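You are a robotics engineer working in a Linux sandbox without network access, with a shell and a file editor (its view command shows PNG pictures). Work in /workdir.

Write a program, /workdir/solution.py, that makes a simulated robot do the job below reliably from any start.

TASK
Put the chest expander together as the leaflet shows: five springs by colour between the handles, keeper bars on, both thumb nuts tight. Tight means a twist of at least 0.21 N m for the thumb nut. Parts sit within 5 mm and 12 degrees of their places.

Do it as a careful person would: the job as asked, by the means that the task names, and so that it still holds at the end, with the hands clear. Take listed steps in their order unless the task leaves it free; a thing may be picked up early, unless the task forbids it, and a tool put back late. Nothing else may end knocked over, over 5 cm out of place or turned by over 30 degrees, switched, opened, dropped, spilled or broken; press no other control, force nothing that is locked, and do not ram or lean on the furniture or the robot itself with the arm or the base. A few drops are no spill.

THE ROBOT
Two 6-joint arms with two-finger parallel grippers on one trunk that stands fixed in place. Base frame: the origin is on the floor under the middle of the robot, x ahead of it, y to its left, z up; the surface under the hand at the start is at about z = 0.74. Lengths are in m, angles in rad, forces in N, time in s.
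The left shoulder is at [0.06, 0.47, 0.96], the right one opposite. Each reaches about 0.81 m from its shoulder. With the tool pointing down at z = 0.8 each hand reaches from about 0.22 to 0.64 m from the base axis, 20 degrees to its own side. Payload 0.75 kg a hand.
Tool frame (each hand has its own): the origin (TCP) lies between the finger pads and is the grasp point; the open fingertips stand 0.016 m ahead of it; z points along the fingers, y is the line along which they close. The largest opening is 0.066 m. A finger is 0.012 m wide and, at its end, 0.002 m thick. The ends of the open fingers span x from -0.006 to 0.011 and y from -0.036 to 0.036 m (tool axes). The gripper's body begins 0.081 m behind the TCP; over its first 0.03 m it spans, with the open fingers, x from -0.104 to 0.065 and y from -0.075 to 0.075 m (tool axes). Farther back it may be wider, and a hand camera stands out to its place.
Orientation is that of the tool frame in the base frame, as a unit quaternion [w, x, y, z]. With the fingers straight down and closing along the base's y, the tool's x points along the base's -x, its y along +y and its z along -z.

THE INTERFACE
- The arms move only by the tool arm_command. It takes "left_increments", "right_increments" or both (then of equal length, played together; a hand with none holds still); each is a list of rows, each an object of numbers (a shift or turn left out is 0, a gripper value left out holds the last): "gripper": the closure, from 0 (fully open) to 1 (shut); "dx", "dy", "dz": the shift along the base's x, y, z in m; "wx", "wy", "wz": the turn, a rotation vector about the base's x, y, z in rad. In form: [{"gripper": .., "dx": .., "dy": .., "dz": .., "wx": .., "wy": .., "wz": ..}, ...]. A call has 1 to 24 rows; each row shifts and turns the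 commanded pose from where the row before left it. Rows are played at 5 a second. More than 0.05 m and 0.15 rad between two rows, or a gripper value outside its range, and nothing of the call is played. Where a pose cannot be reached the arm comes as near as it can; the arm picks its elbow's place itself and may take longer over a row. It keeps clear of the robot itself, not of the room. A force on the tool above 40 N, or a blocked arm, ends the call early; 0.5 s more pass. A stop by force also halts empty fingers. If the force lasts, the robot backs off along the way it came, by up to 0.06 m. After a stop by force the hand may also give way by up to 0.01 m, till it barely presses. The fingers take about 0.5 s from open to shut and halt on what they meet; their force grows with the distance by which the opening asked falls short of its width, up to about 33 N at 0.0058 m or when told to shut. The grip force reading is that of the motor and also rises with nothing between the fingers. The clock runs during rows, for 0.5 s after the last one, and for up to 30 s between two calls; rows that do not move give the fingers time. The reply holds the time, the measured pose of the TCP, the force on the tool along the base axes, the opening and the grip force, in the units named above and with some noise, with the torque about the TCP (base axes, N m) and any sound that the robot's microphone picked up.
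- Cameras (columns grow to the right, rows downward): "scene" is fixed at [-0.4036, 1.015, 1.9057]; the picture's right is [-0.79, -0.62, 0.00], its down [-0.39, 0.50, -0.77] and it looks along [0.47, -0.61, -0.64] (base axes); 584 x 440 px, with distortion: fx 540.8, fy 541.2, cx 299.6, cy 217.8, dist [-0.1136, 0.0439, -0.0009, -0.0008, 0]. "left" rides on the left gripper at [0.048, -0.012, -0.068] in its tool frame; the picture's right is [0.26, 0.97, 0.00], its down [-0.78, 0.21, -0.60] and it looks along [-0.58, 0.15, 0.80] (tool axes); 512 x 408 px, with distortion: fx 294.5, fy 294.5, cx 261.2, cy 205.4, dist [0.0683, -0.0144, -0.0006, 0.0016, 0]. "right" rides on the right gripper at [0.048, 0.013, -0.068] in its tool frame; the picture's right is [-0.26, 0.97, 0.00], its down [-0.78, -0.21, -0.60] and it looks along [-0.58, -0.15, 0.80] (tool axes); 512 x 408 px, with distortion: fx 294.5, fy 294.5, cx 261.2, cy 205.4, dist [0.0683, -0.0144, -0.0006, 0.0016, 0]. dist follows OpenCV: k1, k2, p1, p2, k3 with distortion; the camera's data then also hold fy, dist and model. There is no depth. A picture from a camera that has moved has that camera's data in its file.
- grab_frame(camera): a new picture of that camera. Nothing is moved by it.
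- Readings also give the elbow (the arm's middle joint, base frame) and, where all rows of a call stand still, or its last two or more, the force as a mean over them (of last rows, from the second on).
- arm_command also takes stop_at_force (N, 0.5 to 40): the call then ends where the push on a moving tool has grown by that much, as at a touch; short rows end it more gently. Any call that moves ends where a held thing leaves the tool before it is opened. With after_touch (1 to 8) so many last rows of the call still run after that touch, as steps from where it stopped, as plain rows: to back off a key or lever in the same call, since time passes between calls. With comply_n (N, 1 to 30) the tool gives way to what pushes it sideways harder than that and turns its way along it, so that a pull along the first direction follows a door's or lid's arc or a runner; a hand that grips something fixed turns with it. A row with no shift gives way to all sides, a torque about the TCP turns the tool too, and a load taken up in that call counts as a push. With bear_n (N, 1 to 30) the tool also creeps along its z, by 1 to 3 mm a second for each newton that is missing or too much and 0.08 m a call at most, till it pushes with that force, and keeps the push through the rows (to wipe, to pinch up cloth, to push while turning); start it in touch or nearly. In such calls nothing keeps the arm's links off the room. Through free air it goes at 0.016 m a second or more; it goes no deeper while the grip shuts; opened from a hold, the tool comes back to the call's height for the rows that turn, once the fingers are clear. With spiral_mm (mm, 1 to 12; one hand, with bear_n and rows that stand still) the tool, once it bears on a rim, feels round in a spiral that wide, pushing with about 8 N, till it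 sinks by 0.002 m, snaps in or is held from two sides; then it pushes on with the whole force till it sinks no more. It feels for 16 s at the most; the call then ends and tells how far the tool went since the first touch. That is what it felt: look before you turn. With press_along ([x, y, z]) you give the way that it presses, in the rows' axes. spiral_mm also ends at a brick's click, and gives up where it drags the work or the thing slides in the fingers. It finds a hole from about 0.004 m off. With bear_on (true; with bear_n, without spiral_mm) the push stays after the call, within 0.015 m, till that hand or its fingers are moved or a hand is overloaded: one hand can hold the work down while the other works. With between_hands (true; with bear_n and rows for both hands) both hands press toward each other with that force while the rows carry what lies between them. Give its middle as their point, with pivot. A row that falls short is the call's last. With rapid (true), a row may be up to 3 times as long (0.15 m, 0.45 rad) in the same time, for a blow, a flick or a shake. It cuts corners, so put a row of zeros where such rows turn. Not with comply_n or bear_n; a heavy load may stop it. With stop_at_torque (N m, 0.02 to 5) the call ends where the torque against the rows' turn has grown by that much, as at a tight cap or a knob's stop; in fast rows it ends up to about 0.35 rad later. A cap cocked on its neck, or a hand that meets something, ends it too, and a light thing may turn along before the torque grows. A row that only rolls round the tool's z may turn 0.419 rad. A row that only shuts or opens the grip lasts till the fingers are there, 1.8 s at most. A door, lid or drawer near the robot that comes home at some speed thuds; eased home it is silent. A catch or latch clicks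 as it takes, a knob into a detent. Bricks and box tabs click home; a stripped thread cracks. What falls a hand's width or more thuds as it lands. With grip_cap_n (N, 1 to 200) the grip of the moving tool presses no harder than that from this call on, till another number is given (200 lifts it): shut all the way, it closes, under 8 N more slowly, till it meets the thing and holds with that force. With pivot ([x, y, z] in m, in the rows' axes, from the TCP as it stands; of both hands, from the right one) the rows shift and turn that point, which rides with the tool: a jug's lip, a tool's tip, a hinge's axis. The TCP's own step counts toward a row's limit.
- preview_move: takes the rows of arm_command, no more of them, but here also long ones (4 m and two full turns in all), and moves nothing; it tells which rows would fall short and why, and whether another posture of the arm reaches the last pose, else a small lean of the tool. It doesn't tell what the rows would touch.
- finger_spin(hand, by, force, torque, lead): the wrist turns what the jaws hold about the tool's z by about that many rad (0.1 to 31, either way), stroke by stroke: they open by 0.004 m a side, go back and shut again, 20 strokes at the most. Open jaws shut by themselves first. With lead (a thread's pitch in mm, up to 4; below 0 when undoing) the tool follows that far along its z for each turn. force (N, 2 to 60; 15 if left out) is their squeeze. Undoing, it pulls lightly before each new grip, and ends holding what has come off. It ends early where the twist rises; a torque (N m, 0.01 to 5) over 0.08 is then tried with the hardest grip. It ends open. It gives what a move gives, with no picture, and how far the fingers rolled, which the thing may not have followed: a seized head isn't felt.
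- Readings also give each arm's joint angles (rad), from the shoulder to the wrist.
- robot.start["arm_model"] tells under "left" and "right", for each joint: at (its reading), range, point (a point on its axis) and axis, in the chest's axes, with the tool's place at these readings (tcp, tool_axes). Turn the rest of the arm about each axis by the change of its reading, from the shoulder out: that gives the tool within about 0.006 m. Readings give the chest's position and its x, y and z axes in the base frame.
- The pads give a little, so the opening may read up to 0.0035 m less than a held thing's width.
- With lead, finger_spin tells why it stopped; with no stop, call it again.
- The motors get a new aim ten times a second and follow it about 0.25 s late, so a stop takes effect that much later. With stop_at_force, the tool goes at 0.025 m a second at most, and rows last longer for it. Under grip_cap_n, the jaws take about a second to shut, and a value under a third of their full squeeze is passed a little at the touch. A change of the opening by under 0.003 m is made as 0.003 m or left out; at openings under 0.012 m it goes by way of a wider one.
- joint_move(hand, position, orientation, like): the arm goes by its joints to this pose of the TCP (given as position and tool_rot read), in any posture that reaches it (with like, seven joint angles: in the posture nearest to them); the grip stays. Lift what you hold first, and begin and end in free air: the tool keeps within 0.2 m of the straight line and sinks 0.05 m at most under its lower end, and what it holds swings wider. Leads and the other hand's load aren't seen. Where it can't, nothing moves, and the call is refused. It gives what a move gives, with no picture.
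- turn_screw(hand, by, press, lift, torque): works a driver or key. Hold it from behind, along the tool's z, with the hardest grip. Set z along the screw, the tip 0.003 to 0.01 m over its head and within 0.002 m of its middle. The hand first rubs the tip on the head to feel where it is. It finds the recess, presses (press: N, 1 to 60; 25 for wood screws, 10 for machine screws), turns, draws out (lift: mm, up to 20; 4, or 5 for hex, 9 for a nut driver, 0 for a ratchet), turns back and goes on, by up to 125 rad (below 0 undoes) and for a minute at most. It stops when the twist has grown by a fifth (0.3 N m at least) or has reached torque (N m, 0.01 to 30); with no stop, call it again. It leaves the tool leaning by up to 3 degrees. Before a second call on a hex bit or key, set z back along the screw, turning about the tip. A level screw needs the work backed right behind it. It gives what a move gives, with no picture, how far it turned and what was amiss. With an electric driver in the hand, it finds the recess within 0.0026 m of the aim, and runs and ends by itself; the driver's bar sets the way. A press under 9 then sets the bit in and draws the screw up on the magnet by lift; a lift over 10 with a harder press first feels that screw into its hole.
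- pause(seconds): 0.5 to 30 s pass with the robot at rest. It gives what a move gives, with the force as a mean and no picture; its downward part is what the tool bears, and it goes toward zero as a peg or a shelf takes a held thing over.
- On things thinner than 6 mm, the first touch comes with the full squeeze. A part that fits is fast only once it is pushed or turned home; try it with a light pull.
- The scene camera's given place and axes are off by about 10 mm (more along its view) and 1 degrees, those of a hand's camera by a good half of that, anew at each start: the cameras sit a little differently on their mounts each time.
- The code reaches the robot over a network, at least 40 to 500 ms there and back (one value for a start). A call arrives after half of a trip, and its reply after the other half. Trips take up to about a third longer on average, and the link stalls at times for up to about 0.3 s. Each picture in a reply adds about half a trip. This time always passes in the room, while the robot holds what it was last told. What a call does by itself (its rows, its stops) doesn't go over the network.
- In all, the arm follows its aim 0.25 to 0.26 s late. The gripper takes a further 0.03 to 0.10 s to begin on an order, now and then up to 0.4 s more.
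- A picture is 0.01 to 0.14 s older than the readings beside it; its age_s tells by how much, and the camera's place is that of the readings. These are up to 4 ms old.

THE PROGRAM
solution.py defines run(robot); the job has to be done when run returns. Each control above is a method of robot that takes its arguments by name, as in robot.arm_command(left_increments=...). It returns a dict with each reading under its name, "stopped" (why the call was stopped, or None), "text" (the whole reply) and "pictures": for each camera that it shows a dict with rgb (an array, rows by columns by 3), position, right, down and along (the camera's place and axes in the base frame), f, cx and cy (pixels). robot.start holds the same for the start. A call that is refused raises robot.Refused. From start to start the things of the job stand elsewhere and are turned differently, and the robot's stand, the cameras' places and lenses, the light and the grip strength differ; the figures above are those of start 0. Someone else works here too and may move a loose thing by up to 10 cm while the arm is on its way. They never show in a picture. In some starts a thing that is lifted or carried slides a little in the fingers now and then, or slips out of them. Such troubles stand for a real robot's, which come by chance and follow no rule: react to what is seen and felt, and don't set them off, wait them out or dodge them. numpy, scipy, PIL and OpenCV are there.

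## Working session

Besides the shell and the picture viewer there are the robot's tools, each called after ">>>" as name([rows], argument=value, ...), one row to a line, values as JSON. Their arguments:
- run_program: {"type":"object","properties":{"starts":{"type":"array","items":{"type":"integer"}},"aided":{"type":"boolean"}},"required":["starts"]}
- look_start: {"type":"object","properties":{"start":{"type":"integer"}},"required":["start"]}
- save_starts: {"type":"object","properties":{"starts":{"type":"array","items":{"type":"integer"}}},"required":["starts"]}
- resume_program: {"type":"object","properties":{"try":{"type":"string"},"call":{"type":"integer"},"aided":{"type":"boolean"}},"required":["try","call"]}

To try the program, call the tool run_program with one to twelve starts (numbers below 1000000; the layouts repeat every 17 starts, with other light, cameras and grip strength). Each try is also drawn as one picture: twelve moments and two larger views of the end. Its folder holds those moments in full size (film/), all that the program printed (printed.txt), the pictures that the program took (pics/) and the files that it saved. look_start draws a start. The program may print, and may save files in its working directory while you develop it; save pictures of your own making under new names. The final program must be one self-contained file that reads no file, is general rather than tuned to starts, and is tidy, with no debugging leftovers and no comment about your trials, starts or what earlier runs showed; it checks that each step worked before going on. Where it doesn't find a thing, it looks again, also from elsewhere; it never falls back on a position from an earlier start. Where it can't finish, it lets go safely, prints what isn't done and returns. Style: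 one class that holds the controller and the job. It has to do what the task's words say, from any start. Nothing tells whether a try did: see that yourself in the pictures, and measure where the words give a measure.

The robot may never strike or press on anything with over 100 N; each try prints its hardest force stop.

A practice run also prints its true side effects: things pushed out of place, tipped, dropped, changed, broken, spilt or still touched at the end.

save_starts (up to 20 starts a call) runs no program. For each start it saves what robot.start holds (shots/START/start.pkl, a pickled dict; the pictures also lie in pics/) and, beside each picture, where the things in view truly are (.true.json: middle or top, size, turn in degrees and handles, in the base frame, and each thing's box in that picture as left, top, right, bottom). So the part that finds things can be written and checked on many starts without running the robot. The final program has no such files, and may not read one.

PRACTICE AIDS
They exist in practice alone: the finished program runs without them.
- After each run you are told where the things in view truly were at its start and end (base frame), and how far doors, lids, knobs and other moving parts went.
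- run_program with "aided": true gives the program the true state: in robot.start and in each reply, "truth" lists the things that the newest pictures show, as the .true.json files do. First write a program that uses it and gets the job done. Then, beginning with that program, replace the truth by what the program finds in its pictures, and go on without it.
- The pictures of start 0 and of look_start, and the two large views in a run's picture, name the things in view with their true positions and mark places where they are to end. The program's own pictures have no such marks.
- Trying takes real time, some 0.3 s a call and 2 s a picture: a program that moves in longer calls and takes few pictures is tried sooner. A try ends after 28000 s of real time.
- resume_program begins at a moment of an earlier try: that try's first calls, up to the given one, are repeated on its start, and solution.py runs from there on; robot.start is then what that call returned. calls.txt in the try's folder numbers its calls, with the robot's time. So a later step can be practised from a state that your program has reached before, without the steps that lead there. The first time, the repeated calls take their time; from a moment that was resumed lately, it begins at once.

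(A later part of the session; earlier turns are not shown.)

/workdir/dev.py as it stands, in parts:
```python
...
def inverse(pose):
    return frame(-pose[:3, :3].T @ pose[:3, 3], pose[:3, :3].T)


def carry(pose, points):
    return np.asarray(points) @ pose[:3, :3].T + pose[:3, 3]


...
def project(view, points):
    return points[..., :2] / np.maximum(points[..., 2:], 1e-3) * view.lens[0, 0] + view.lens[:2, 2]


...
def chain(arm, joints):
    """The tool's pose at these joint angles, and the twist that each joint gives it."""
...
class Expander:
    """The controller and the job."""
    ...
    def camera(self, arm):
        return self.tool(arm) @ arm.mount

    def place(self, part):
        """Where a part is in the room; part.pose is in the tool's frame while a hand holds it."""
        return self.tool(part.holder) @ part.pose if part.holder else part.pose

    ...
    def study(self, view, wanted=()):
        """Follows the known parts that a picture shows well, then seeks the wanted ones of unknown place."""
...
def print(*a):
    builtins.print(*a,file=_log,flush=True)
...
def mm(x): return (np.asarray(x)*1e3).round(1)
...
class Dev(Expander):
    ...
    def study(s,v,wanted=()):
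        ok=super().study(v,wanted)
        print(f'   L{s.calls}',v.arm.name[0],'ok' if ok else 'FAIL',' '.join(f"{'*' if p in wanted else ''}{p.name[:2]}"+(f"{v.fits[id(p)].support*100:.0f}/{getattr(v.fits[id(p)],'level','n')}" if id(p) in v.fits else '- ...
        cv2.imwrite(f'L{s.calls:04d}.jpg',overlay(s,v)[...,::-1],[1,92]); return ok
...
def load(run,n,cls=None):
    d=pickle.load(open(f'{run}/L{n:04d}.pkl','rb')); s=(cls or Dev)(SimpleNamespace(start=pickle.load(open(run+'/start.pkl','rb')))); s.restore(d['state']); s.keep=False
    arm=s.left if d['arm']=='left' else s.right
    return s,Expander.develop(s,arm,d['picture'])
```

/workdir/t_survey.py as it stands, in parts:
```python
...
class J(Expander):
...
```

```bash
cd /workdir; cat runs/021_start0/printed.txt | tail -20; grep -v '^   L' runs/021_start0/log.txt | cut -c1-330
```

```text
['beige board', 'dark board', 'handle', 'handle', 'thumb nut', 'thumb nut'] [None, None, None, None, None, None] None [True, True]
skew 25.3 14.9
812 gripped handle 24.8 [-0.8 -0.   0.6 -0.  -0.4 -0.2]
826 take thumb nut 1.2 [ 3.3 -2.3 18. ] [348.   56.5 739.8  -0.2  -0.2 -93.8] t 1426 wall 135
829 drawn thumb nut [ 355.8 -186.4  740.8    0.5    1.    88.7] [[-0.1  3.5 -1.6]] [1.9, 5.5, -3.2] [0.1, -0.4, -0.2]
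830 drawn thumb nut [ 354.2 -187.1  742.     0.9    1.5   88.8] [[-1.1  2.3 -1.6]] [-2.0, 5.5, -2.6] [0.2, -2.4, 0.7]
834 skew thumb nut 13.2 13.0 [ 3.3  0.3 19. ]
839 skew thumb nut 6.2 5.6 [ 3.7  0.3 18.6]
844 skew thumb nut 1.5 -0.1 [ 3.6  0.3 18.7]
849 skew thumb nut 0.4 -0.2 [ 3.2  0.3 19.3]
867 tightened thumb nut [0.22 0.12 0.16 0.07 0.17 0.18 0.22 0.24 0.31 0.26 0.24 0.24 0.24 0.32 0.28 0.37 0.35 0.45] 1.745 0.0252
885 square thumb nut 2.2 1.2 3.8 True
     T [('dle', [0.336, 0.085, 0.756], -89.0), ('dle', [0.347, -0.244, 0.756], 92.0), ('nut', [0.437, -0.639, 0.747], 140.0), ('nut', [0.337, 0.042, 0.769], 154.0)]
STEP putting on the right thumb nut t 1525 wall 344
MARK 886 886 t 1524.7
897 gripped thumb nut 26.4 [ 0.5  0.1 -0.6 -0.6 -0.5  0.3]
904 held thumb nut 26.4 [-1.2  0.3  0.3  0.   1.4 -0.2]
906 over thumb nut [-0.1  1.9 34.9] [-1.2  0.3  0.3  0.   1.4 -0.2]
913 held thumb nut 26.4 [-1.2  0.3  0.1 -0.   1.5 -0.2]
915 hover thumb nut [ 0.5  1.1 16.6] [-1.2  0.3  0.1 -0.   1.5 -0.2]
920 lowered thumb nut [ 3.1  1.9 11.7] [-4.5, -4.5, 9.6]
925 lowered thumb nut [1.1 1.4 8.5] [-6.7, -5.6, 7.8]
927 held thumb nut 25.2 [-5.6  0.2  0.3 -0.5 25.  -0.3]
929 down thumb nut [-1.5  0.  10.1] [-5.6  0.2  0.3 -0.5 25.  -0.3]
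932 held thumb nut 25.2 [-5.6  0.3  0.2 -0.4 25.  -0.3]
934 over thumb nut [ 2.7  2.1 28.5] [-5.9  0.2  0.6 -0.4 24.8 -0.3]
940 held thumb nut 25.2 [-5.8  0.2  0.6 -0.5 24.8 -0.4]
942 hover thumb nut [ 0.1 -0.4 13.5] [-5.8  0.2  0.6 -0.5 24.8 -0.4]
943 lowered thumb nut [ 2.3  1.7 11.4] [-2.7, -3.2, 11.3]
946 lowered thumb nut [ 0.6  1.3 10.8] [-1.4, -1.8, 12.7]
948 lowered thumb nut [ 1.9  1.9 11.6] [-4.0, -2.4, 12.0]
950 lowered thumb nut [0.3 0.4 9.1] [-7.0, -7.6, 11.6]
951 lowered thumb nut [0.9 1.  9.6] [-6.7, -5.6, 11.8]
955 lowered thumb nut [ 0.9  1.3 10.6] [-3.2, -2.1, 11.4]
959 lowered thumb nut [ 1.1  1.1 10.6] [-4.1, -2.7, 11.2]
961 lowered thumb nut [ 1.3  0.9 10.2] [-3.0, -2.1, 11.6]
964 held thumb nut 24.8 [-6.3 -0.1  0.7 -1.  27.  -0.4]
966 down thumb nut [ 0.1 -0.  13.1] [-6.7 -0.1  1.3 -0.9 26.8 -0.4]
969 held thumb nut 24.8 [-6.6 -0.2  1.2 -1.  26.9 -0.4]
971 over thumb nut [ 1.3  0.6 25.3] [-6.8 -0.2  1.5 -0.9 26.8 -0.4]
975 held thumb nut 24.8 [-6.7 -0.2  1.3 -1.  26.9 -0.3]
977 hover thumb nut [-0.  -0.6 13.6] [-6.8 -0.2  1.4 -0.9 26.8 -0.3]
978 lowered thumb nut [0.5 0.2 8.7] [-3.7, -3.6, 11.5]
979 lowered thumb nut [-0.5  0.4  8.3] [-8.7, -6.5, 11.4]
981 held thumb nut 24.8 [-6.5 -0.2  1.  -1.  27.  -0.4]
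983 down thumb nut [-0.5  0.2  9.1] [-6.5 -0.2  1.  -1.  27.  -0.4]
989 started thumb nut [  -0.3    2.     9.1   -8.    35.8 -145.7]
MISSING ['thumb nut']
STEP putting on the right thumb nut t 1692 wall 604
MARK 996 996 t 1692.2
1011 gripped thumb nut 25.2 [ 0.7  1.  -1.4 -0.6 -0.3  0.3]
1018 held thumb nut 25.2 [-2.1  0.4  1.6  0.3 -0.1 -0.3]
1020 over thumb nut [-0.7  1.8 30.4] [-2.4  0.3  1.9  0.2 -0.1 -0.3]
1024 held thumb nut 25.2 [-2.4  0.3  2.   0.4 -0.2 -0.3]
1026 hover thumb nut [-0.5 -0.2 14.1] [-2.4  0.3  2.   0.4 -0.2 -0.3]
1027 lowered thumb nut [0.9 0.9 6.4] [-0.6, -0.3, 2.2]
1029 held thumb nut 25.2 [-2.3  0.4  2.   0.8 -0.5 -0.3]
1031 down thumb nut [0.4 0.5 5.8] [-2.3  0.4  2.   0.8 -0.5 -0.3]
1037 started thumb nut [   1.3   -0.8   -1.2    0.3    2.1 -145.4]
STEP tightening the right thumb nut t 1763 wall 701
MARK 1037 1037 t 1763.4
1051 gripped handle 24.8 [-0.1  1.  -0.7 -0.8 -0.   0.1]
1066 take thumb nut -4.3 [ 3.  -1.  25.6] [ 348.7 -196.2  740.5    0.3    0.3   91.7] t 1819 wall 837
1068 stroke thumb nut [-0. -0.  0.] [[ 2.  -0.4  1.8]] -2.906 0.0252 0.12
1077 take thumb nut -4.9 [ 3.1  0.  26.6] [ 348.5 -195.4  740.5    0.3    0.2   91.6] t 1844 wall 947
1079 stroke thumb nut [ 0.  0. -0.] [[-0.1 -2.7  1.8]] -2.902 0.0252 0.144
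1086 take thumb nut -4.9 [ 3.  -0.5 24.6] [ 348.  -195.5  740.5    0.3    0.2   91.7] t 1866 wall 1050
1088 stroke thumb nut [ 0.  0. -0.] [[-0.5 -2.8  0.1]] -2.901 0.0268 0.181
1097 take thumb nut -4.1 [ 3.  -0.8 25.1] [ 346.9 -195.3  740.5    0.3    0.2   92. ] t 1893 wall 1169
1100 drawn thumb nut [339.   46.  742.7  -1.5  -0.6 -88.3] [[1.  0.3 0.4]] [-3.2, 4.9, 0.5] [-0.9, -1.4, 0.1]
1101 drawn thumb nut [340.4  44.6 743.5  -2.9  -1.1 -88.5] [[ 1.8 -0.5  0.4]] [1.2, 2.2, 0.2] [-0.6, -1.8, 0.2]
1146 tightened thumb nut [0.08 0.07 0.07 0.2  0.11 0.13 0.15 0.1  0.11 0.22 0.09 0.09 0.09 0.19 0.09 0.1  0.12 0.07 0.13 0.12 0.11 0.11 0.06 0.07 0.1  0.11 0.05 0.11 0.19 0.09 0.1  0.07 0.2  0.12 0.09 0.06 0.13 0.08 0.07 0.1  0.22 0.09 0.09
 0.1  0.18] 0.412 0.0252
1163 square thumb nut 0.9 1.8 1.2 False
TROUBLE tightening the right thumb nut it does not get tight
STEP tightening the right thumb nut t 2006 wall 1570
MARK 1163 1163 t 2006.5
1178 gripped handle 24.8 [ 0.3  0.5 -0.1 -0.4  0.2  0.1]
1193 take thumb nut -4.5 [ 3.  -2.1 28. ] [ 349.9 -197.9  740.4    0.3    0.2   91.7] t 2055 wall 1683
1195 stroke thumb nut [-0. -0.  0.] [[ 0.8 -2.3  3.5]] -2.901 0.0252 0.192
1206 take thumb nut -4.5 [ 2.1 -0.3 24.6] [ 349.4 -198.5  740.4    0.3    0.2   91.3] t 2083 wall 1820
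1208 stroke thumb nut [-0. -0.  0.] [[ 0.4 -1.4  0. ]] -2.904 0.0272 0.155
1214 take thumb nut -4.5 [ 2.5 -1.1 27.1] [ 348.6 -198.3  740.4    0.3    0.2   91.4] t 2103 wall 1908
1216 stroke thumb nut [ 0.  0. -0.] [[ 1.5 -2.6  2.9]] -2.904 0.026 0.162
1226 take thumb nut -4.1 [ 3.8 -0.2 24.8] [ 349.1 -199.1  740.4    0.3    0.2   91.7] t 2130 wall 2025
1229 drawn thumb nut [346.2  41.9 742.3  -1.3  -0.6 -88.2] [[ 1.5 -0.8  0. ]] [0.6, 2.4, 0.0] [-0.4, -1.0, -0.1]
1230 drawn thumb nut [348.6  40.6 743.8  -2.2  -1.3 -88.4] [[ 2.  -1.9  0. ]] [2.7, 1.2, 0.8] [-0.6, -3.0, 0.3]
1275 tightened thumb nut [0.07 0.16 0.2  0.14 0.07 0.19 0.18 0.22 0.07 0.2  0.12 0.11 0.07 0.2  0.07 0.09 0.13 0.08 0.04 0.05 0.07 0.22 0.16 0.1  0.21 0.09 0.22 0.06 0.19 0.22 0.19 0.07 0.24 0.12 0.2  0.23 0.24 0.14 0.08 0.2  0.24 0.05 0.21
 0.24 0.24] 0.398 0.0268
1292 square thumb nut -1.2 0.2 1.1 False
TROUBLE tightening the right thumb nut it does not get tight
MARK end 1292 t 2242.5
     T [('dle', [0.344, 0.073, 0.756], -90.0), ('dle', [0.345, -0.252, 0.757], 91.0), ('nut', [0.345, -0.209, 0.769], -127.0), ('nut', [0.344, 0.03, 0.769], 153.0)]
     T [('dle', [0.344, 0.073, 0.756], -90.0), ('dle', [0.345, -0.252, 0.757], 91.0), ('nut', [0.345, -0.209, 0.769], -127.0), ('nut', [0.344, 0.03, 0.769], 153.0)]
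```

View /workdir/runs/021_start0/film.png

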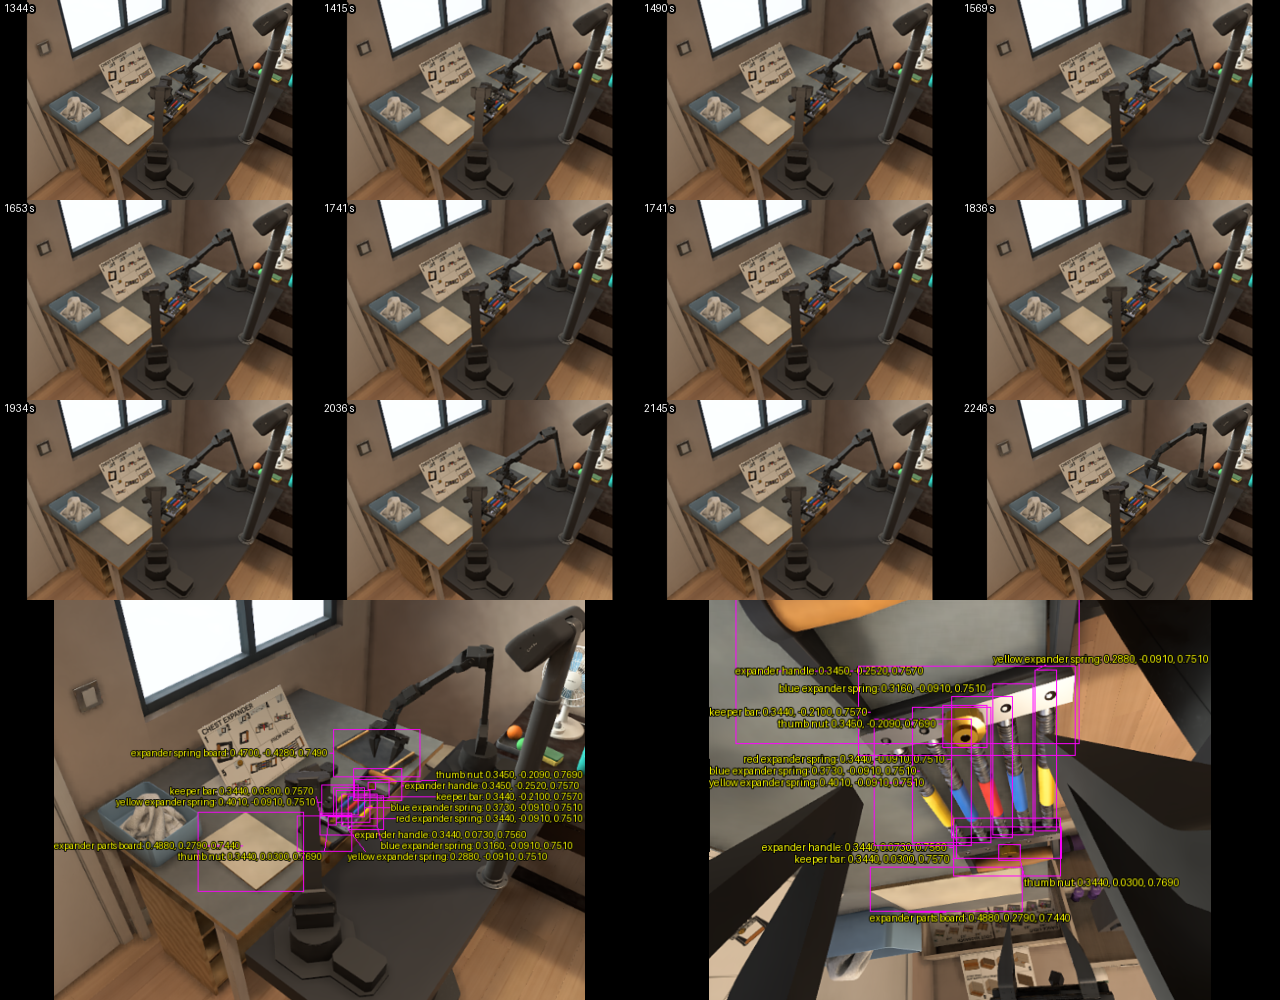

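```bash
cd /workdir; cat mont.py; ls runs/021_start0/*.jpg | tr '\n' ' '; grep -n -A3 -B3 'SOUND\|STOP' runs/021_start0/log.txt | head -30; sed -n '/MARK 886/,/MARK 1037/p' runs/021_start0/log.txt | grep '   L'
```

```text
import sys
from PIL import Image
def mont(files,out,cols=3,scale=1.0,rot=False,crop=None):
    ims=[Image.open(f).convert('RGB') for f in files]
    if crop: ims=[i.crop(crop) for i in ims]
    if rot: ims=[i.rotate(180) for i in ims]
    ims=[i.resize((int(i.width*scale),int(i.height*scale)),Image.LANCZOS) for i in ims]
    w=max(i.width for i in ims);h=max(i.height for i in ims)
    rows=(len(ims)+cols-1)//cols
    M=Image.new('RGB',(w*cols,h*rows))
    for k,i in enumerate(ims): M.paste(i,((k%cols)*w,(k//cols)*h))
    M.save(out)
if __name__=='__main__':
    import argparse
    p=argparse.ArgumentParser();p.add_argument('files',nargs='+');p.add_argument('-o',default='tmp/m.png');p.add_argument('-c',type=int,default=3);p.add_argument('-s',type=float,default=1);p.add_argument('-r',action='store_true');p.add_argument('--crop',type=int,nargs=4)
    a=p.parse_args();mont(a.files,a.o,a.c,a.s,a.r,a.crop)
runs/021_start0/L0793.jpg runs/021_start0/L0798.jpg runs/021_start0/L0802.jpg runs/021_start0/L0805.jpg runs/021_start0/L0818.jpg runs/021_start0/L0822.jpg runs/021_start0/L0832.jpg runs/021_start0/L0834.jpg runs/021_start0/L0837.jpg runs/021_start0/L0839.jpg runs/021_start0/L0842.jpg runs/021_start0/L0844.jpg runs/021_start0/L0847.jpg runs/021_start0/L0849.jpg runs/021_start0/L0871.jpg runs/021_start0/L0880.jpg runs/021_start0/L0885.jpg runs/021_start0/L0889.jpg runs/021_start0/L0892.jpg runs/021_start0/L0904.jpg runs/021_start0/L0906.jpg runs/021_start0/L0913.jpg runs/021_start0/L0915.jpg runs/021_start0/L0927.jpg runs/021_start0/L0929.jpg runs/021_start0/L0932.jpg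 runs/021_start0/L0934.jpg runs/021_start0/L0940.jpg runs/021_start0/L0942.jpg runs/021_start0/L0964.jpg runs/021_start0/L0966.jpg runs/021_start0/L0969.jpg runs/021_start0/L0971.jpg runs/021_start0/L0975.jpg runs/021_start0/L0977.jpg runs/021_start0/L0981.jpg runs/021_start0/L0983.jpg runs/021_start0/L0989.jpg runs/021_start0/L0994.jpg runs/021_start0/L0996.jpg runs/021_start0/L1000.jpg runs/021_start0/L1003.jpg runs/021_start0/L1018.jpg runs/021_start0/L1020.jpg runs/021_start0/L1024.jpg runs/021_start0/L1026.jpg runs/021_start0/L1029.jpg runs/021_start0/L1031.jpg runs/021_start0/L1037.jpg runs/021_start0/L1041.jpg runs/021_start0/L1044.jpg runs/021_start0/L1059.jpg runs/021_start0/L1063.jpg runs/021_start0/L1073.jpg runs/021_start0/L1084.jpg runs/021_start0/L1093.jpg runs/021_start0/L1150.jpg runs/021_start0/L1159.jpg runs/021_start0/L1163.jpg runs/021_start0/L1167.jpg runs/021_start0/L1170.jpg runs/021_start0/L1184.jpg runs/021_start0/L1188.jpg runs/021_start0/L1200.jpg runs/021_start0/L1213.jpg runs/021_start0/L1221.jpg runs/021_start0/L1279.jpg runs/021_start0/L1288.jpg runs/021_start0/L1292.jpg    L889 r ok *th92/0
   L892 r ok *th89/0
   L904 r ok *ha90/0 *th88/0
   L906 l FAIL *ha76/0 ha91/0 *th-- th87/0
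   L913 r ok *ha85/0 *th84/0
   L915 l FAIL *ha75/0 ha91/0 *th-- th90/0
   L927 r ok *ha87/0 *th85/3
   L929 l FAIL *ha73/0 ha90/0 *th-- th89/0
   L932 r ok *ha76/0 *th83/0
   L934 l ok *ha76/0 ha91/0 *th67/0 th84/0
   L940 r ok *ha86/0 *th92/0
   L942 l FAIL *ha75/0 ha91/0 *th-- th84/0
   L964 r ok *ha86/0 *th85/0
   L966 l ok *ha76/0 ha90/0 *th71/0 th86/0
   L969 r ok *ha86/0 *th82/0
   L971 l ok *ha78/0 ha91/0 *th66/0 th86/0
   L975 r ok *ha86/0 *th85/0
   L977 l ok *ha76/0 ha90/0 *th73/0 th87/0
   L981 r ok *ha85/0 *th88/0
   L983 l FAIL *ha74/0 ha90/0 *th-- th88/0
   L989 r FAIL *ha86/0 *th--
   L994 r FAIL da94/0 ha85/0 *th--
   L996 r ok da94/0 ha85/0 *th74/n
   L1000 r ok ha90/0 *th75/0
   L1003 r ok ha84/0 *th71/0
   L1018 r ok *ha94/0 *th69/0
   L1020 l ok *ha78/0 ha93/0 *th70/0 th85/0
   L1024 r ok *ha92/0 *th78/0
   L1026 l FAIL *ha77/0 ha93/0 *th-- th84/0
   L1029 r ok *ha94/0 *th77/0
   L1031 l FAIL *ha76/0 ha92/0 *th-- th86/0
   L1037 r ok *ha82/0 *th79/0
```

```bash
cd /workdir/runs/021_start0; python3 ../../mont.py L0904.jpg L0913.jpg L0927.jpg L0940.jpg L0981.jpg L0989.jpg L0996.jpg L1003.jpg L1037.jpg -o ../../tmp/m.png -c 3 -s 0.9
```

```text
(no output)
```

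View /workdir/tmp/m.png

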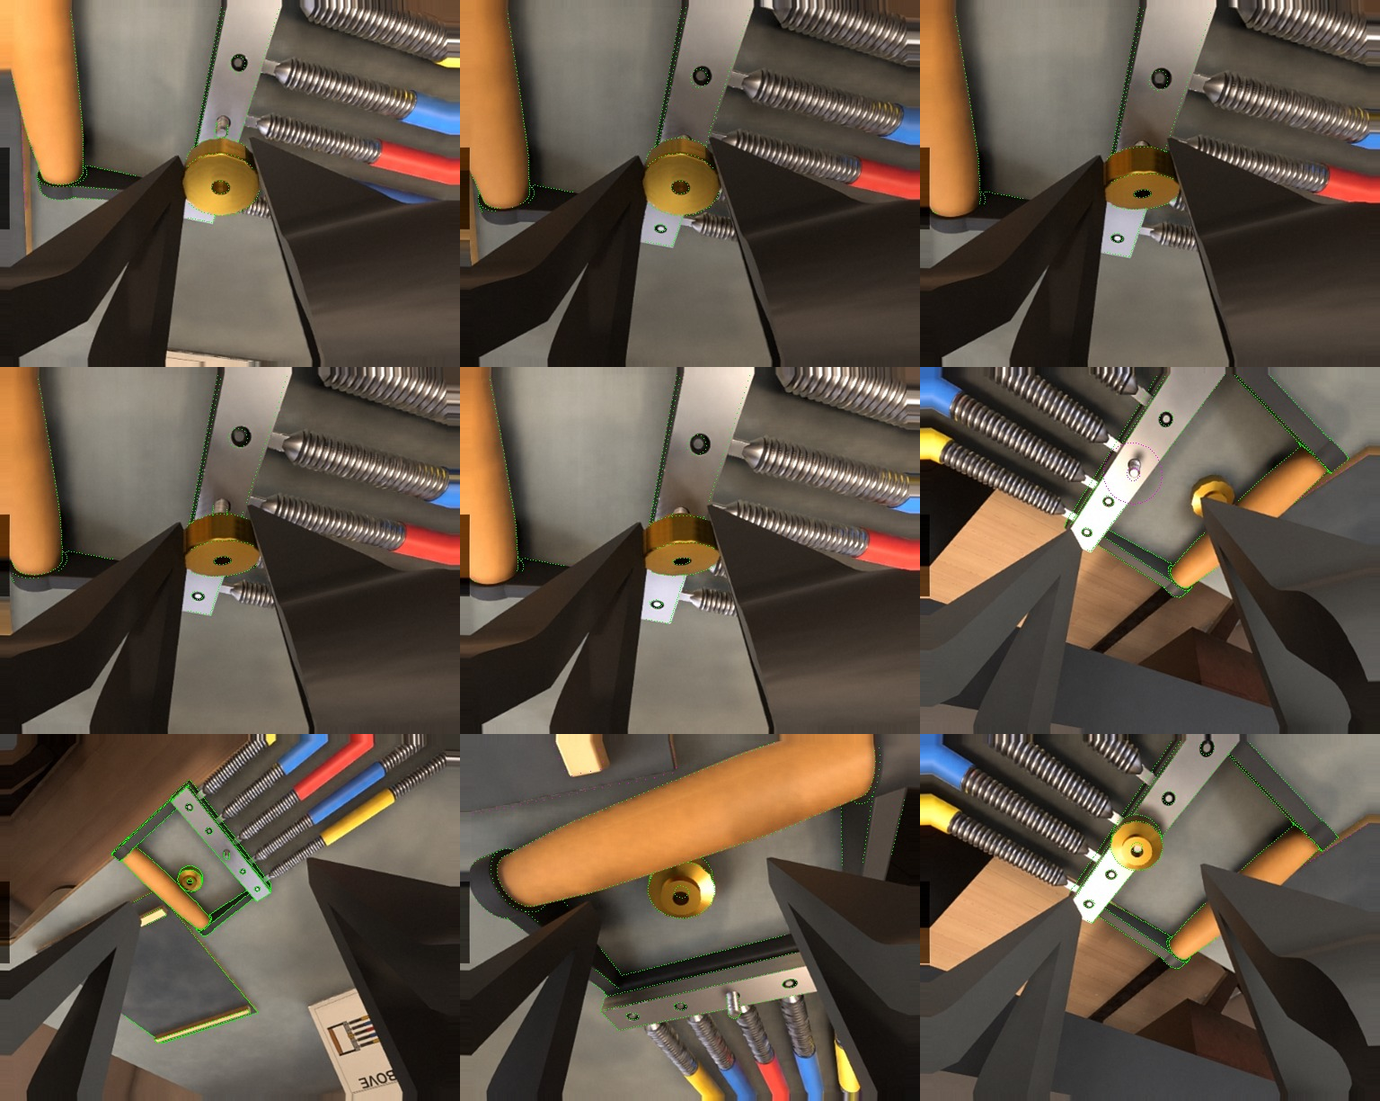

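```bash
cd /workdir; for d in runs/0*; do echo $d $(stat -c '%w' $d | cut -c12-19) $(ls -t --time-style=+%T -l $d | sed -n 2p | awk '{print $6}') $(ls -tr --time-style=+%T -l $d | sed -n 2p | awk '{print $6}') $(tail -1 $d/calls.txt | cut -c1-40); done; cat t11.py
```

```text
runs/002_start0 04:19:26 04:19:50 00:00:00 20 27.7 s grab_frame
runs/003_start0 04:22:00 04:23:51 00:00:00 124 185.7 s arm_command
runs/004_start0 04:26:19 04:30:37 00:00:00 294 361.9 s arm_command
runs/004_start2 04:26:18 04:29:40 00:00:00 294 250.0 s arm_command
runs/005_start2 04:38:40 04:41:20 00:00:00 280 268.5 s arm_command
runs/006_start2 04:41:44 04:44:30 00:00:00 298 285.5 s arm_command
runs/007_start10 04:46:36 04:47:13 00:00:00 45 53.5 s arm_command
runs/007_start11 04:46:36 04:47:12 00:00:00 45 52.0 s arm_command
runs/007_start3 04:46:35 04:47:09 00:00:00 45 44.4 s arm_command
runs/007_start5 04:46:45 04:47:18 00:00:00 45 44.4 s arm_command
runs/007_start6 04:46:36 04:47:10 00:00:00 45 46.7 s arm_command
runs/007_start8 04:46:46 04:47:25 00:00:00 45 62.2 s arm_command
runs/008_start11 05:01:17 05:03:01 00:00:00 89 125.4 s grab_frame
runs/008_start3 05:01:16 05:03:46 00:00:00 160 188.1 s arm_command
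runs/009_start0 05:05:50 05:07:09 00:00:00 41 85.7 s grab_frame
runs/009_start1 05:05:47 05:06:51 00:00:00 41 64.4 s grab_frame
runs/009_start2 05:06:02 05:07:16 00:00:00 45 76.5 s grab_frame
runs/009_start4 05:05:50 05:06:59 00:00:00 41 67.2 s grab_frame
runs/009_start7 05:06:04 05:07:11 00:00:00 41 66.0 s grab_frame
runs/009_start9 05:05:50 05:07:02 00:00:00 41 73.7 s grab_frame
runs/010_start0 05:10:44 05:15:14 00:00:00 182 309.0 s arm_command
runs/011_start0 05:17:53 05:23:49 00:00:00 297 489.7 s arm_command
runs/012_start0 05:25:43 06:10:07 00:00:00 1431 2194.5 s grab_frame
runs/013_start0 06:18:03 06:27:37 00:00:00 427 737.6 s grab_frame
runs/014_start0 06:29:51 06:42:43 00:00:00 593 1005.2 s grab_frame
runs/015_start0 06:45:04 06:58:43 00:00:00 681 1276.9 s grab_frame
runs/016_start0 07:00:28 07:09:35 00:00:00 708 1199.5 s arm_command
runs/017_start0 07:11:05 07:26:13 00:00:00 783 1344.8 s grab_frame
runs/018_start0 07:27:09 07:41:09 00:00:00 802 1379.1 s grab_frame
runs/019_start0 07:43:23 07:57:45 00:00:00 943 1581.1 s grab_frame
runs/020_start0 08:06:06 08:36:48 00:00:00 954 1661.5 s grab_frame
runs/021_start0 08:43:19 09:23:42 00:00:00 1294 2245.1 s grab_frame
import pickle,numpy as np,sys
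from dev import *
run=sys.argv[1]; a,b=map(int,sys.argv[2:4])
d=pickle.load(open(run+'/M_end.pkl','rb')); s=Dev(SimpleNamespace(start=d['start'])); s.restore(d['state'])
m=pickle.load(open(run+'/moves.pkl','rb'))
import builtins
def pos(arm,q):
    arm.joints=q; T=s.tool(arm); return np.r_[T[:3,3]*1e3,np.degrees(yaw_of(T))].round(0).astype(int)
for r in m:
    if 'call' in r and a<=r['call']<=b:
        o=[]
        for arm in s.arms:
            e=r[arm.name]; o+= [pos(arm,e['q']),np.rint((e['aim']-e['q'])*1e3).astype(int),np.rint(e['F']).astype(int)]
        builtins.print(r['call'],r['control'][:3],'S' if r['stopped'] else ' ',*o)
builtins.print([mm(a.bias) for a in s.arms],[mm(a.band) for a in s.arms])
```

```bash
cd /workdir; cat > t12.py <<'E'
import sys,pickle,numpy as np
from dev import *
run=sys.argv[1]
mv=[m for m in pickle.load(open(run+'/moves.pkl','rb')) if 'call' in m]
s=Dev(SimpleNamespace(start=pickle.load(open(run+'/start.pkl','rb'))))
for arm in s.arms:
    X=[];Y=[]
    for m in mv:
        d=m[arm.name]; T,J=chain(arm,d['q']); F=np.array(d['F']);M=np.array(d['M'])
        tau=J.T@np.r_[F,M+np.cross(T[:3,3],F)]
        X.append(d['aim']-d['q']);Y.append(tau)
    X=np.array(X);Y=np.array(Y)
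    for j in range(6):
        ok=np.abs(X[:,j]-np.median(X[:,j]))<0.05
        a,b=np.polyfit(X[ok,j],Y[ok,j],1); r=Y[ok,j]-a*X[ok,j]-b
        print(arm.name,j,'K',round(-a,1),'zero mrad',round(-b/a*1e3,1),'res',r.std().round(3),'tau pct',np.percentile(Y[:,j],[2,16,50,84,98]).round(2),'e',mm(np.percentile(X[:,j],[2,16,50,84,98])))
E
OMP_NUM_THREADS=1 python3 t12.py runs/021_start0; OMP_NUM_THREADS=1 python3 t11.py runs/021_start0 913 927
```

```text
left 0 K 43.4 zero mrad 5.9 res 0.314 tau pct [-1.23 -0.74 -0.13  0.25  1.05] e [-18.1   6.8   9.8  21.9  22.9]
left 1 K 6.5 zero mrad 32.3 res 0.663 tau pct [-1.36 -0.15  0.31  0.87  1.93] e [-37.1 -25.1 -11.7  -7.8  10.5]
left 2 K 18.2 zero mrad 28.0 res 1.162 tau pct [-3.13 -0.78  0.1   1.29  2.75] e [-6.1 -0.2  5.8 48.6 57.1]
left 3 K -7.1 zero mrad 5.0 res 0.251 tau pct [-0.76 -0.44 -0.04  0.1   0.62] e [-32.  -28.3 -20.5  13.5  24.1]
left 4 K 32.5 zero mrad -5.6 res 0.721 tau pct [-1.91 -0.48  0.03  0.67  1.76] e [-77.6 -71.2 -18.6  -9.3   9.9]
left 5 K 1.5 zero mrad -27.5 res 0.069 tau pct [-0.16 -0.1  -0.03  0.02  0.24] e [-43.1 -35.2   8.3  18.2  22.9]
right 0 K 37.4 zero mrad 3.5 res 0.287 tau pct [-0.7  -0.39 -0.09  0.3   1.05] e [-13.5  -3.    4.5  11.4  18.4]
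right 1 K 58.2 zero mrad -11.8 res 0.92 tau pct [-3.32 -0.8   0.3   1.2   2.21] e [-34.3 -23.2 -17.8  -4.7  11.5]
right 2 K 13.2 zero mrad 10.1 res 1.327 tau pct [-2.71 -1.39 -0.19  1.3   2.64] e [-7.   2.2 16.6 24.7 29.2]
right 3 K -1.0 zero mrad -8.9 res 0.238 tau pct [-0.53 -0.21  0.    0.23  0.5 ] e [-26.  -15.8  -6.6   6.4  15.2]
right 4 K 6.6 zero mrad -34.1 res 0.774 tau pct [-1.48 -0.82 -0.21  0.75  1.67] e [-47.1 -40.7 -22.8   1.3   5.4]
right 5 K 4.6 zero mrad 10.9 res 0.101 tau pct [-0.22 -0.11 -0.01  0.13  0.22] e [-14.4  -4.7   9.   27.7  41.4]
914 pau   [329 118 863  92] [  7 -25  49  14 -71 -33] [ 0 -1  0] [ 353 -194  798 -148] [  3 -13   3 -13   3   9] [ 1  1 -3]
916 arm   [329 118 863  92] [  7 -25  49  14 -71 -33] [1 0 0] [ 353 -194  796 -148] [  3   3   1 -16   2  14] [-4 -4  2]
917 arm   [329 118 863  92] [  7 -25  49  14 -71 -33] [ 0  0 -1] [ 352 -196  796 -148] [  3 -15   1 -14  -3  15] [-1  0 -3]
918 arm   [329 118 863  92] [  7 -25  49  14 -71 -33] [ 1  0 -1] [ 352 -196  796 -148] [  5 -14   1  -9  -6  15] [-2 -1 -2]
919 arm   [329 118 863  92] [  7 -25  49  14 -71 -33] [ 0 -1  0] [ 352 -195  796 -148] [  4 -14   2  -3  -8   3] [ 1  0 -2]
920 arm   [329 118 863  92] [  7 -25  49  14 -71 -33] [0 0 0] [ 355 -193  793 -148] [  5  13   8  -2 -13   9] [-4 -4 10]
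921 arm   [329 118 863  92] [  7 -25  49  14 -71 -33] [ 2  0 -2] [ 353 -193  799 -148] [  4 -22   1 -10  -2  16] [ 3  3 -6]
922 arm   [329 118 863  92] [  7 -25  49  14 -71 -33] [ 1 -1  0] [ 354 -194  795 -148] [  4   3   3 -10   0  15] [ 0 -2  2]
923 arm   [329 118 863  92] [  7 -25  49  14 -71 -33] [ 0  0 -1] [ 352 -195  795 -148] [  4 -12   2  -9  -4  12] [-4 -3 -1]
924 arm   [329 118 863  92] [  7 -25  49  14 -71 -33] [ 0 -1 -1] [ 352 -195  795 -148] [  4 -12   2 -13  -7  19] [ 0  0 -2]
925 arm   [329 118 863  92] [  7 -25  49  14 -71 -33] [1 0 0] [ 354 -194  790 -148] [ 3  6  4 -8 -8 16] [-7 -6  8]
926 pau   [329 117 863  92] [  7 -23  49  14 -71 -33] [ 1 -1  0] [ 354 -194  790 -148] [ 3  6  4 -8 -8 16] [-6 -5 10]
[array([  9.9, -14.6,  35.6,  -1.1, -63.1, -27.2]), array([  9.7, -16.5,  18.1,  -1.8, -26. ,   0.5])] [array([ 5.7, 20.4, 14. ,  4.6,  3.2,  4.8]), array([ 6.9, 11.8,  9.1,  4.8,  3.2,  4.8])]
```

```bash
cd /workdir; df -h . | tail -1; du -sh runs/021_start0 runs/021_start0/pics runs; ls -la runs/021_start0/L0904.pkl runs/021_start0/M_886.pkl; ls runs/021_start0/pics | head -5; cat ed.py; cat dry.py | head -70; grep -n 'STEP\|MARK end' runs/013_start0/log.txt runs/014_start0/log.txt | cut -c1-120
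```

```text
/dev/vda        252G  4.9G   77G   7% /
238M	runs/021_start0
2.5G	runs
-rw-r--r-- 1 agent agent 2871359 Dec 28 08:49 runs/021_start0/L0904.pkl
-rw-r--r-- 1 agent agent 4273300 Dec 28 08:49 runs/021_start0/M_886.pkl
1000_right.json
1000_right.png
1002_left.json
1002_left.png
1005_right.json
def sub(f,a,b):
    s=open('/workdir/src/'+f).read(); assert s.count(a)==1,(f,a,s.count(a)); open('/workdir/src/'+f,'w').write(s.replace(a,b))
import sys,json,io
from dev import *
import dev
class Dry(Dev):
    keep=False; verbose=False
    def call(s,control,**a):
        s.calls+=1
        for arm in s.arms:
            rows=a.get(arm.name+'_increments')
            if rows:
                if 'gripper' in rows[-1]:
                    w=s.OPEN*(1-rows[-1]['gripper']); arm.width=w if w>0.001 else s.next_width
                else: arm.joints=s.target
        s.reply=dict(s.reply,stopped=None); return s.reply
    def drive(s,arm,target,*a,**k):
        s.target=target; Expander.drive(s,arm,target,*a,**k); s.trace(arm)
    def trace(s,arm): s.maxroll=max(getattr(s,'maxroll',0),abs(arm.joints[5])); s.minelb=min(getattr(s,'minelb',9),arm.joints[2])
    def grasp(s,part,way,*a): s.next_width=way.hold.width; print('    grasp',way.arm.name,part.name,'tilt',way.hold.tilt,'lean',way.hold.lean,'round',way.hold.round,'cost %.2f'%way.cost,six(part.pose)[[0,1,5]],'->',six(way.goal)[[0,1,5]]); super().grasp(part,way,*a)
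    def look(s,arm,*w):
        s.calls+=2; s.looks+=1; s.view=SimpleNamespace(fits={id(p):1 for p in w})
        for p in w: p.missing=False
        return True
    def report(s,*a):
        if s.verbose: super().report(*a)
    def mark(s,n): pass
def make(path):
    d=pickle.load(open(path,'rb')); old=Dev(SimpleNamespace(start=d['start'])); old.restore(d['state'])
    s=Dry(SimpleNamespace(start=d['start'])); s.table=old.table
    for p,q in zip(s.parts,old.parts): p.pose=s.level(q.pose); p.pose[2,3]=TABLE+(0 if q.pose[2,3]<TABLE+0.004 else 0.01925 if p.kind=='spring' else 0.008)
    for a,b in zip(s.arms,old.arms): a.offsets,a.shift,a.mount,a.joints,a.aim=b.offsets,b.shift,b.mount,b.joints,b.joints
    s.survey=lambda:None
    return s
if __name__=='__main__':
  for path in sys.argv[1:]:
    print('=====',path); s=make(path); t=time.time()
    try:
        setup(s); cv2.imwrite('tmp/map_'+path.split('/')[1]+'.png',draw_map(s)[...,::-1]); loop(s)
    except Exception: traceback.print_exc()
    print('calls',s.calls,'looks',s.looks,'roll',s.maxroll,'elbow',s.minelb,'cpu',time.time()-t)
runs/013_start0/log.txt:15:STEP the first handle t 84 wall 58
runs/013_start0/log.txt:25:STEP the second handle t 129 wall 88
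runs/013_start0/log.txt:36:STEP the second handle t 172 wall 121
runs/013_start0/log.txt:47:STEP fetching the right keeper bar t 234 wall 163
runs/013_start0/log.txt:58:STEP fetching the right keeper bar t 285 wall 201
runs/013_start0/log.txt:68:STEP fetching the right thumb nut t 340 wall 236
runs/013_start0/log.txt:79:STEP fetching the right thumb nut t 382 wall 266
runs/013_start0/log.txt:89:STEP spring 3 (red spring) t 438 wall 303
runs/013_start0/log.txt:110:STEP spring 2 (blue spring) t 502 wall 351
runs/013_start0/log.txt:131:STEP spring 4 (blue spring) t 574 wall 409
runs/013_start0/log.txt:152:STEP spring 1 (yellow spring) t 655 wall 485
runs/013_start0/log.txt:157:STEP spring 1 (yellow spring) t 668 wall 493
runs/013_start0/log.txt:178:STEP spring 5 (yellow spring) t 729 wall 548
runs/013_start0/log.txt:182:MARK end 427 t 737.1
runs/014_start0/log.txt:1:STEP spring 5 (yellow spring) t 732 wall 508
runs/014_start0/log.txt:22:STEP the left keeper bar t 817 wall 579
runs/014_start0/log.txt:54:STEP the right keeper bar t 923 wall 673
runs/014_start0/log.txt:77:MARK end 593 t 1004.6
```

```bash
cd /workdir; grep -v '^   L' runs/020_start0/log.txt | grep -i 'lowered\|down\|started\|take\|hover\|stroke' | cut -c1-170 | head -40; cd runs/021_start0/pics; ls | grep -n '^10[0-4]' | tr '\n' ' '
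```

```text
631 hover thumb nut [ 1.1 -0.1 13. ] [-3.9 -0.5  0.7 -0.1  1.4  0.3]
634 lowered thumb nut [ 1.2 -2.6 13. ] [-5.6, 7.9, 10.0]
639 lowered thumb nut [ 1.7 -2.6 13. ] [-0.9, 1.5, 9.4]
641 lowered thumb nut [ 1.5 -2.4 12.5] [-2.8, 5.6, 11.9]
646 lowered thumb nut [ 1.4 -2.4 12.5] [-4.9, 8.0, 9.4]
651 lowered thumb nut [ 0.9 -1.4  7.6] [-2.1, 2.9, 4.8]
655 down thumb nut [-0.  -0.4  7.2] [-3.9 -0.4  0.   0.2  0.9  0.2]
661 started thumb nut [ 1.4  0.4  7.8  0.5 -5.6 31.5]
693 take thumb nut 7.6 [[1.3 1.4 3.1]] [356.4  58.6 740.   -0.1   0.2 -93.1] t 1173 wall 307
696 stroke thumb nut [-0.  0. -3.] [[ 2.7 -0.2 -0.6]] -2.887 0.0272 0.17
707 take thumb nut 6.1 [[ 0.8  0.9 -1.2]] [356.5  58.1 740.   -0.1   0.2 -93.7] t 1204 wall 452
709 stroke thumb nut [-0.  0. -0.] [[ 1.2  2.4 -0.4]] -2.892 0.0252 0.18
717 take thumb nut 5.2 [[-1.9  0.8  0.6]] [355.5  59.2 740.   -0.1   0.2 -93.5] t 1229 wall 554
719 stroke thumb nut [ 0. -0.  0.] [[-1.9  0.6  0.9]] -2.901 0.0268 0.135
726 take thumb nut 3.8 [[-0.5  1.4 -0.7]] [351.2  59.6 740.   -0.1   0.2 -94.3] t 1253 wall 652
728 stroke thumb nut [ 0. -0.  0.] [[-0.9  0.7 -0.1]] -2.892 0.0272 0.18
736 take thumb nut 3.1 [[0.8 1.2 0.8]] [347.3  59.9 740.   -0.1   0.2 -94.3] t 1276 wall 767
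739 stroke thumb nut [ 8.2 -0.5  0. ] [[ 7.8 -0.1  0.9]] -2.885 0.0252 0.191
748 take thumb nut 1.9 [[ 0.5  0.9 -1.1]] [352.   59.5 740.   -0.1   0.2 -94.5] t 1302 wall 882
751 stroke thumb nut [ 4.  -0.2  0. ] [[ 3.5  1.2 -1.3]] -2.89 0.0252 0.203
759 take thumb nut 1.8 [[ 0.4 -0.5  1.1]] [358.   49.1 740.   -0.1   0.2 -92.2] t 1330 wall 993
761 stroke thumb nut [-0.  0. -0.] [[-2.7  1.5 -0.4]] 0.941 0.0 -0.034
773 take thumb nut 2.1 [[ 0.2 -4.9 -0.6]] [373.1  46.7 740.   -0.1   0.2 -94.8] t 1352 wall 1103
851 take thumb nut 1.4 [[ 1.3  0.8 -2.7]] [374.9  39.3 739.6  -0.2   0.2 -95.4] t 1487 wall 1434
900 take thumb nut 1.1 [[ 3.4  1.  -2. ]] [367.2  36.4 739.6  -0.2   0.1 -95. ] t 1567 wall 1604
902 stroke thumb nut [ 0. -0.  0.] [[ 2.3  1.  -2.4]] 1.649 0.0272 -0.236
910 take thumb nut 1.4 [[0.1 0.9 0.2]] [366.7  37.5 739.6  -0.2   0.1 -95.5] t 1583 wall 1653
1:1000_right.json 2:1000_right.png 3:1002_left.json 4:1002_left.png 5:1005_right.json 6:1005_right.png 7:1007_left.json 8:1007_left.png 9:1013_right.json 10:1013_right.png 11:1015_left.json 12:1015_left.png 13:1037_right.json 14:1037_right.png 15:1039_left.json 16:1039_left.png 17:1042_right.json 18:1042_right.png 19:1044_left.json 20:1044_left.png 21:1049_right.json 22:1049_right.png 
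```

```bash
cd /workdir; cat > t13.py <<'E'
from dev import *
ims=[]
for n in (1003,1018,1024,1037,1059,904,927):
    s,v=load('runs/021_start0',n); Expander.study(s,v,[s.right.nut]); T=inverse(s.camera(v.arm))@s.place(s.right.nut); u=project(v,carry(T,(0,0,0.008))).astype(int)
    c=v.image[max(u[1]-60,0):u[1]+60,max(u[0]-60,0):u[0]+60].clip(0,255).astype(np.uint8); ims.append(cv2.resize(c,(420,420),interpolation=cv2.INTER_CUBIC))
ims.append(ims[0]*0)
cv2.imwrite('tmp/m.png',np.vstack([np.hstack(ims[:4]),np.hstack(ims[4:])])[...,::-1])
E
OMP_NUM_THREADS=1 python3 t13.py
```

```text
(no output)
```

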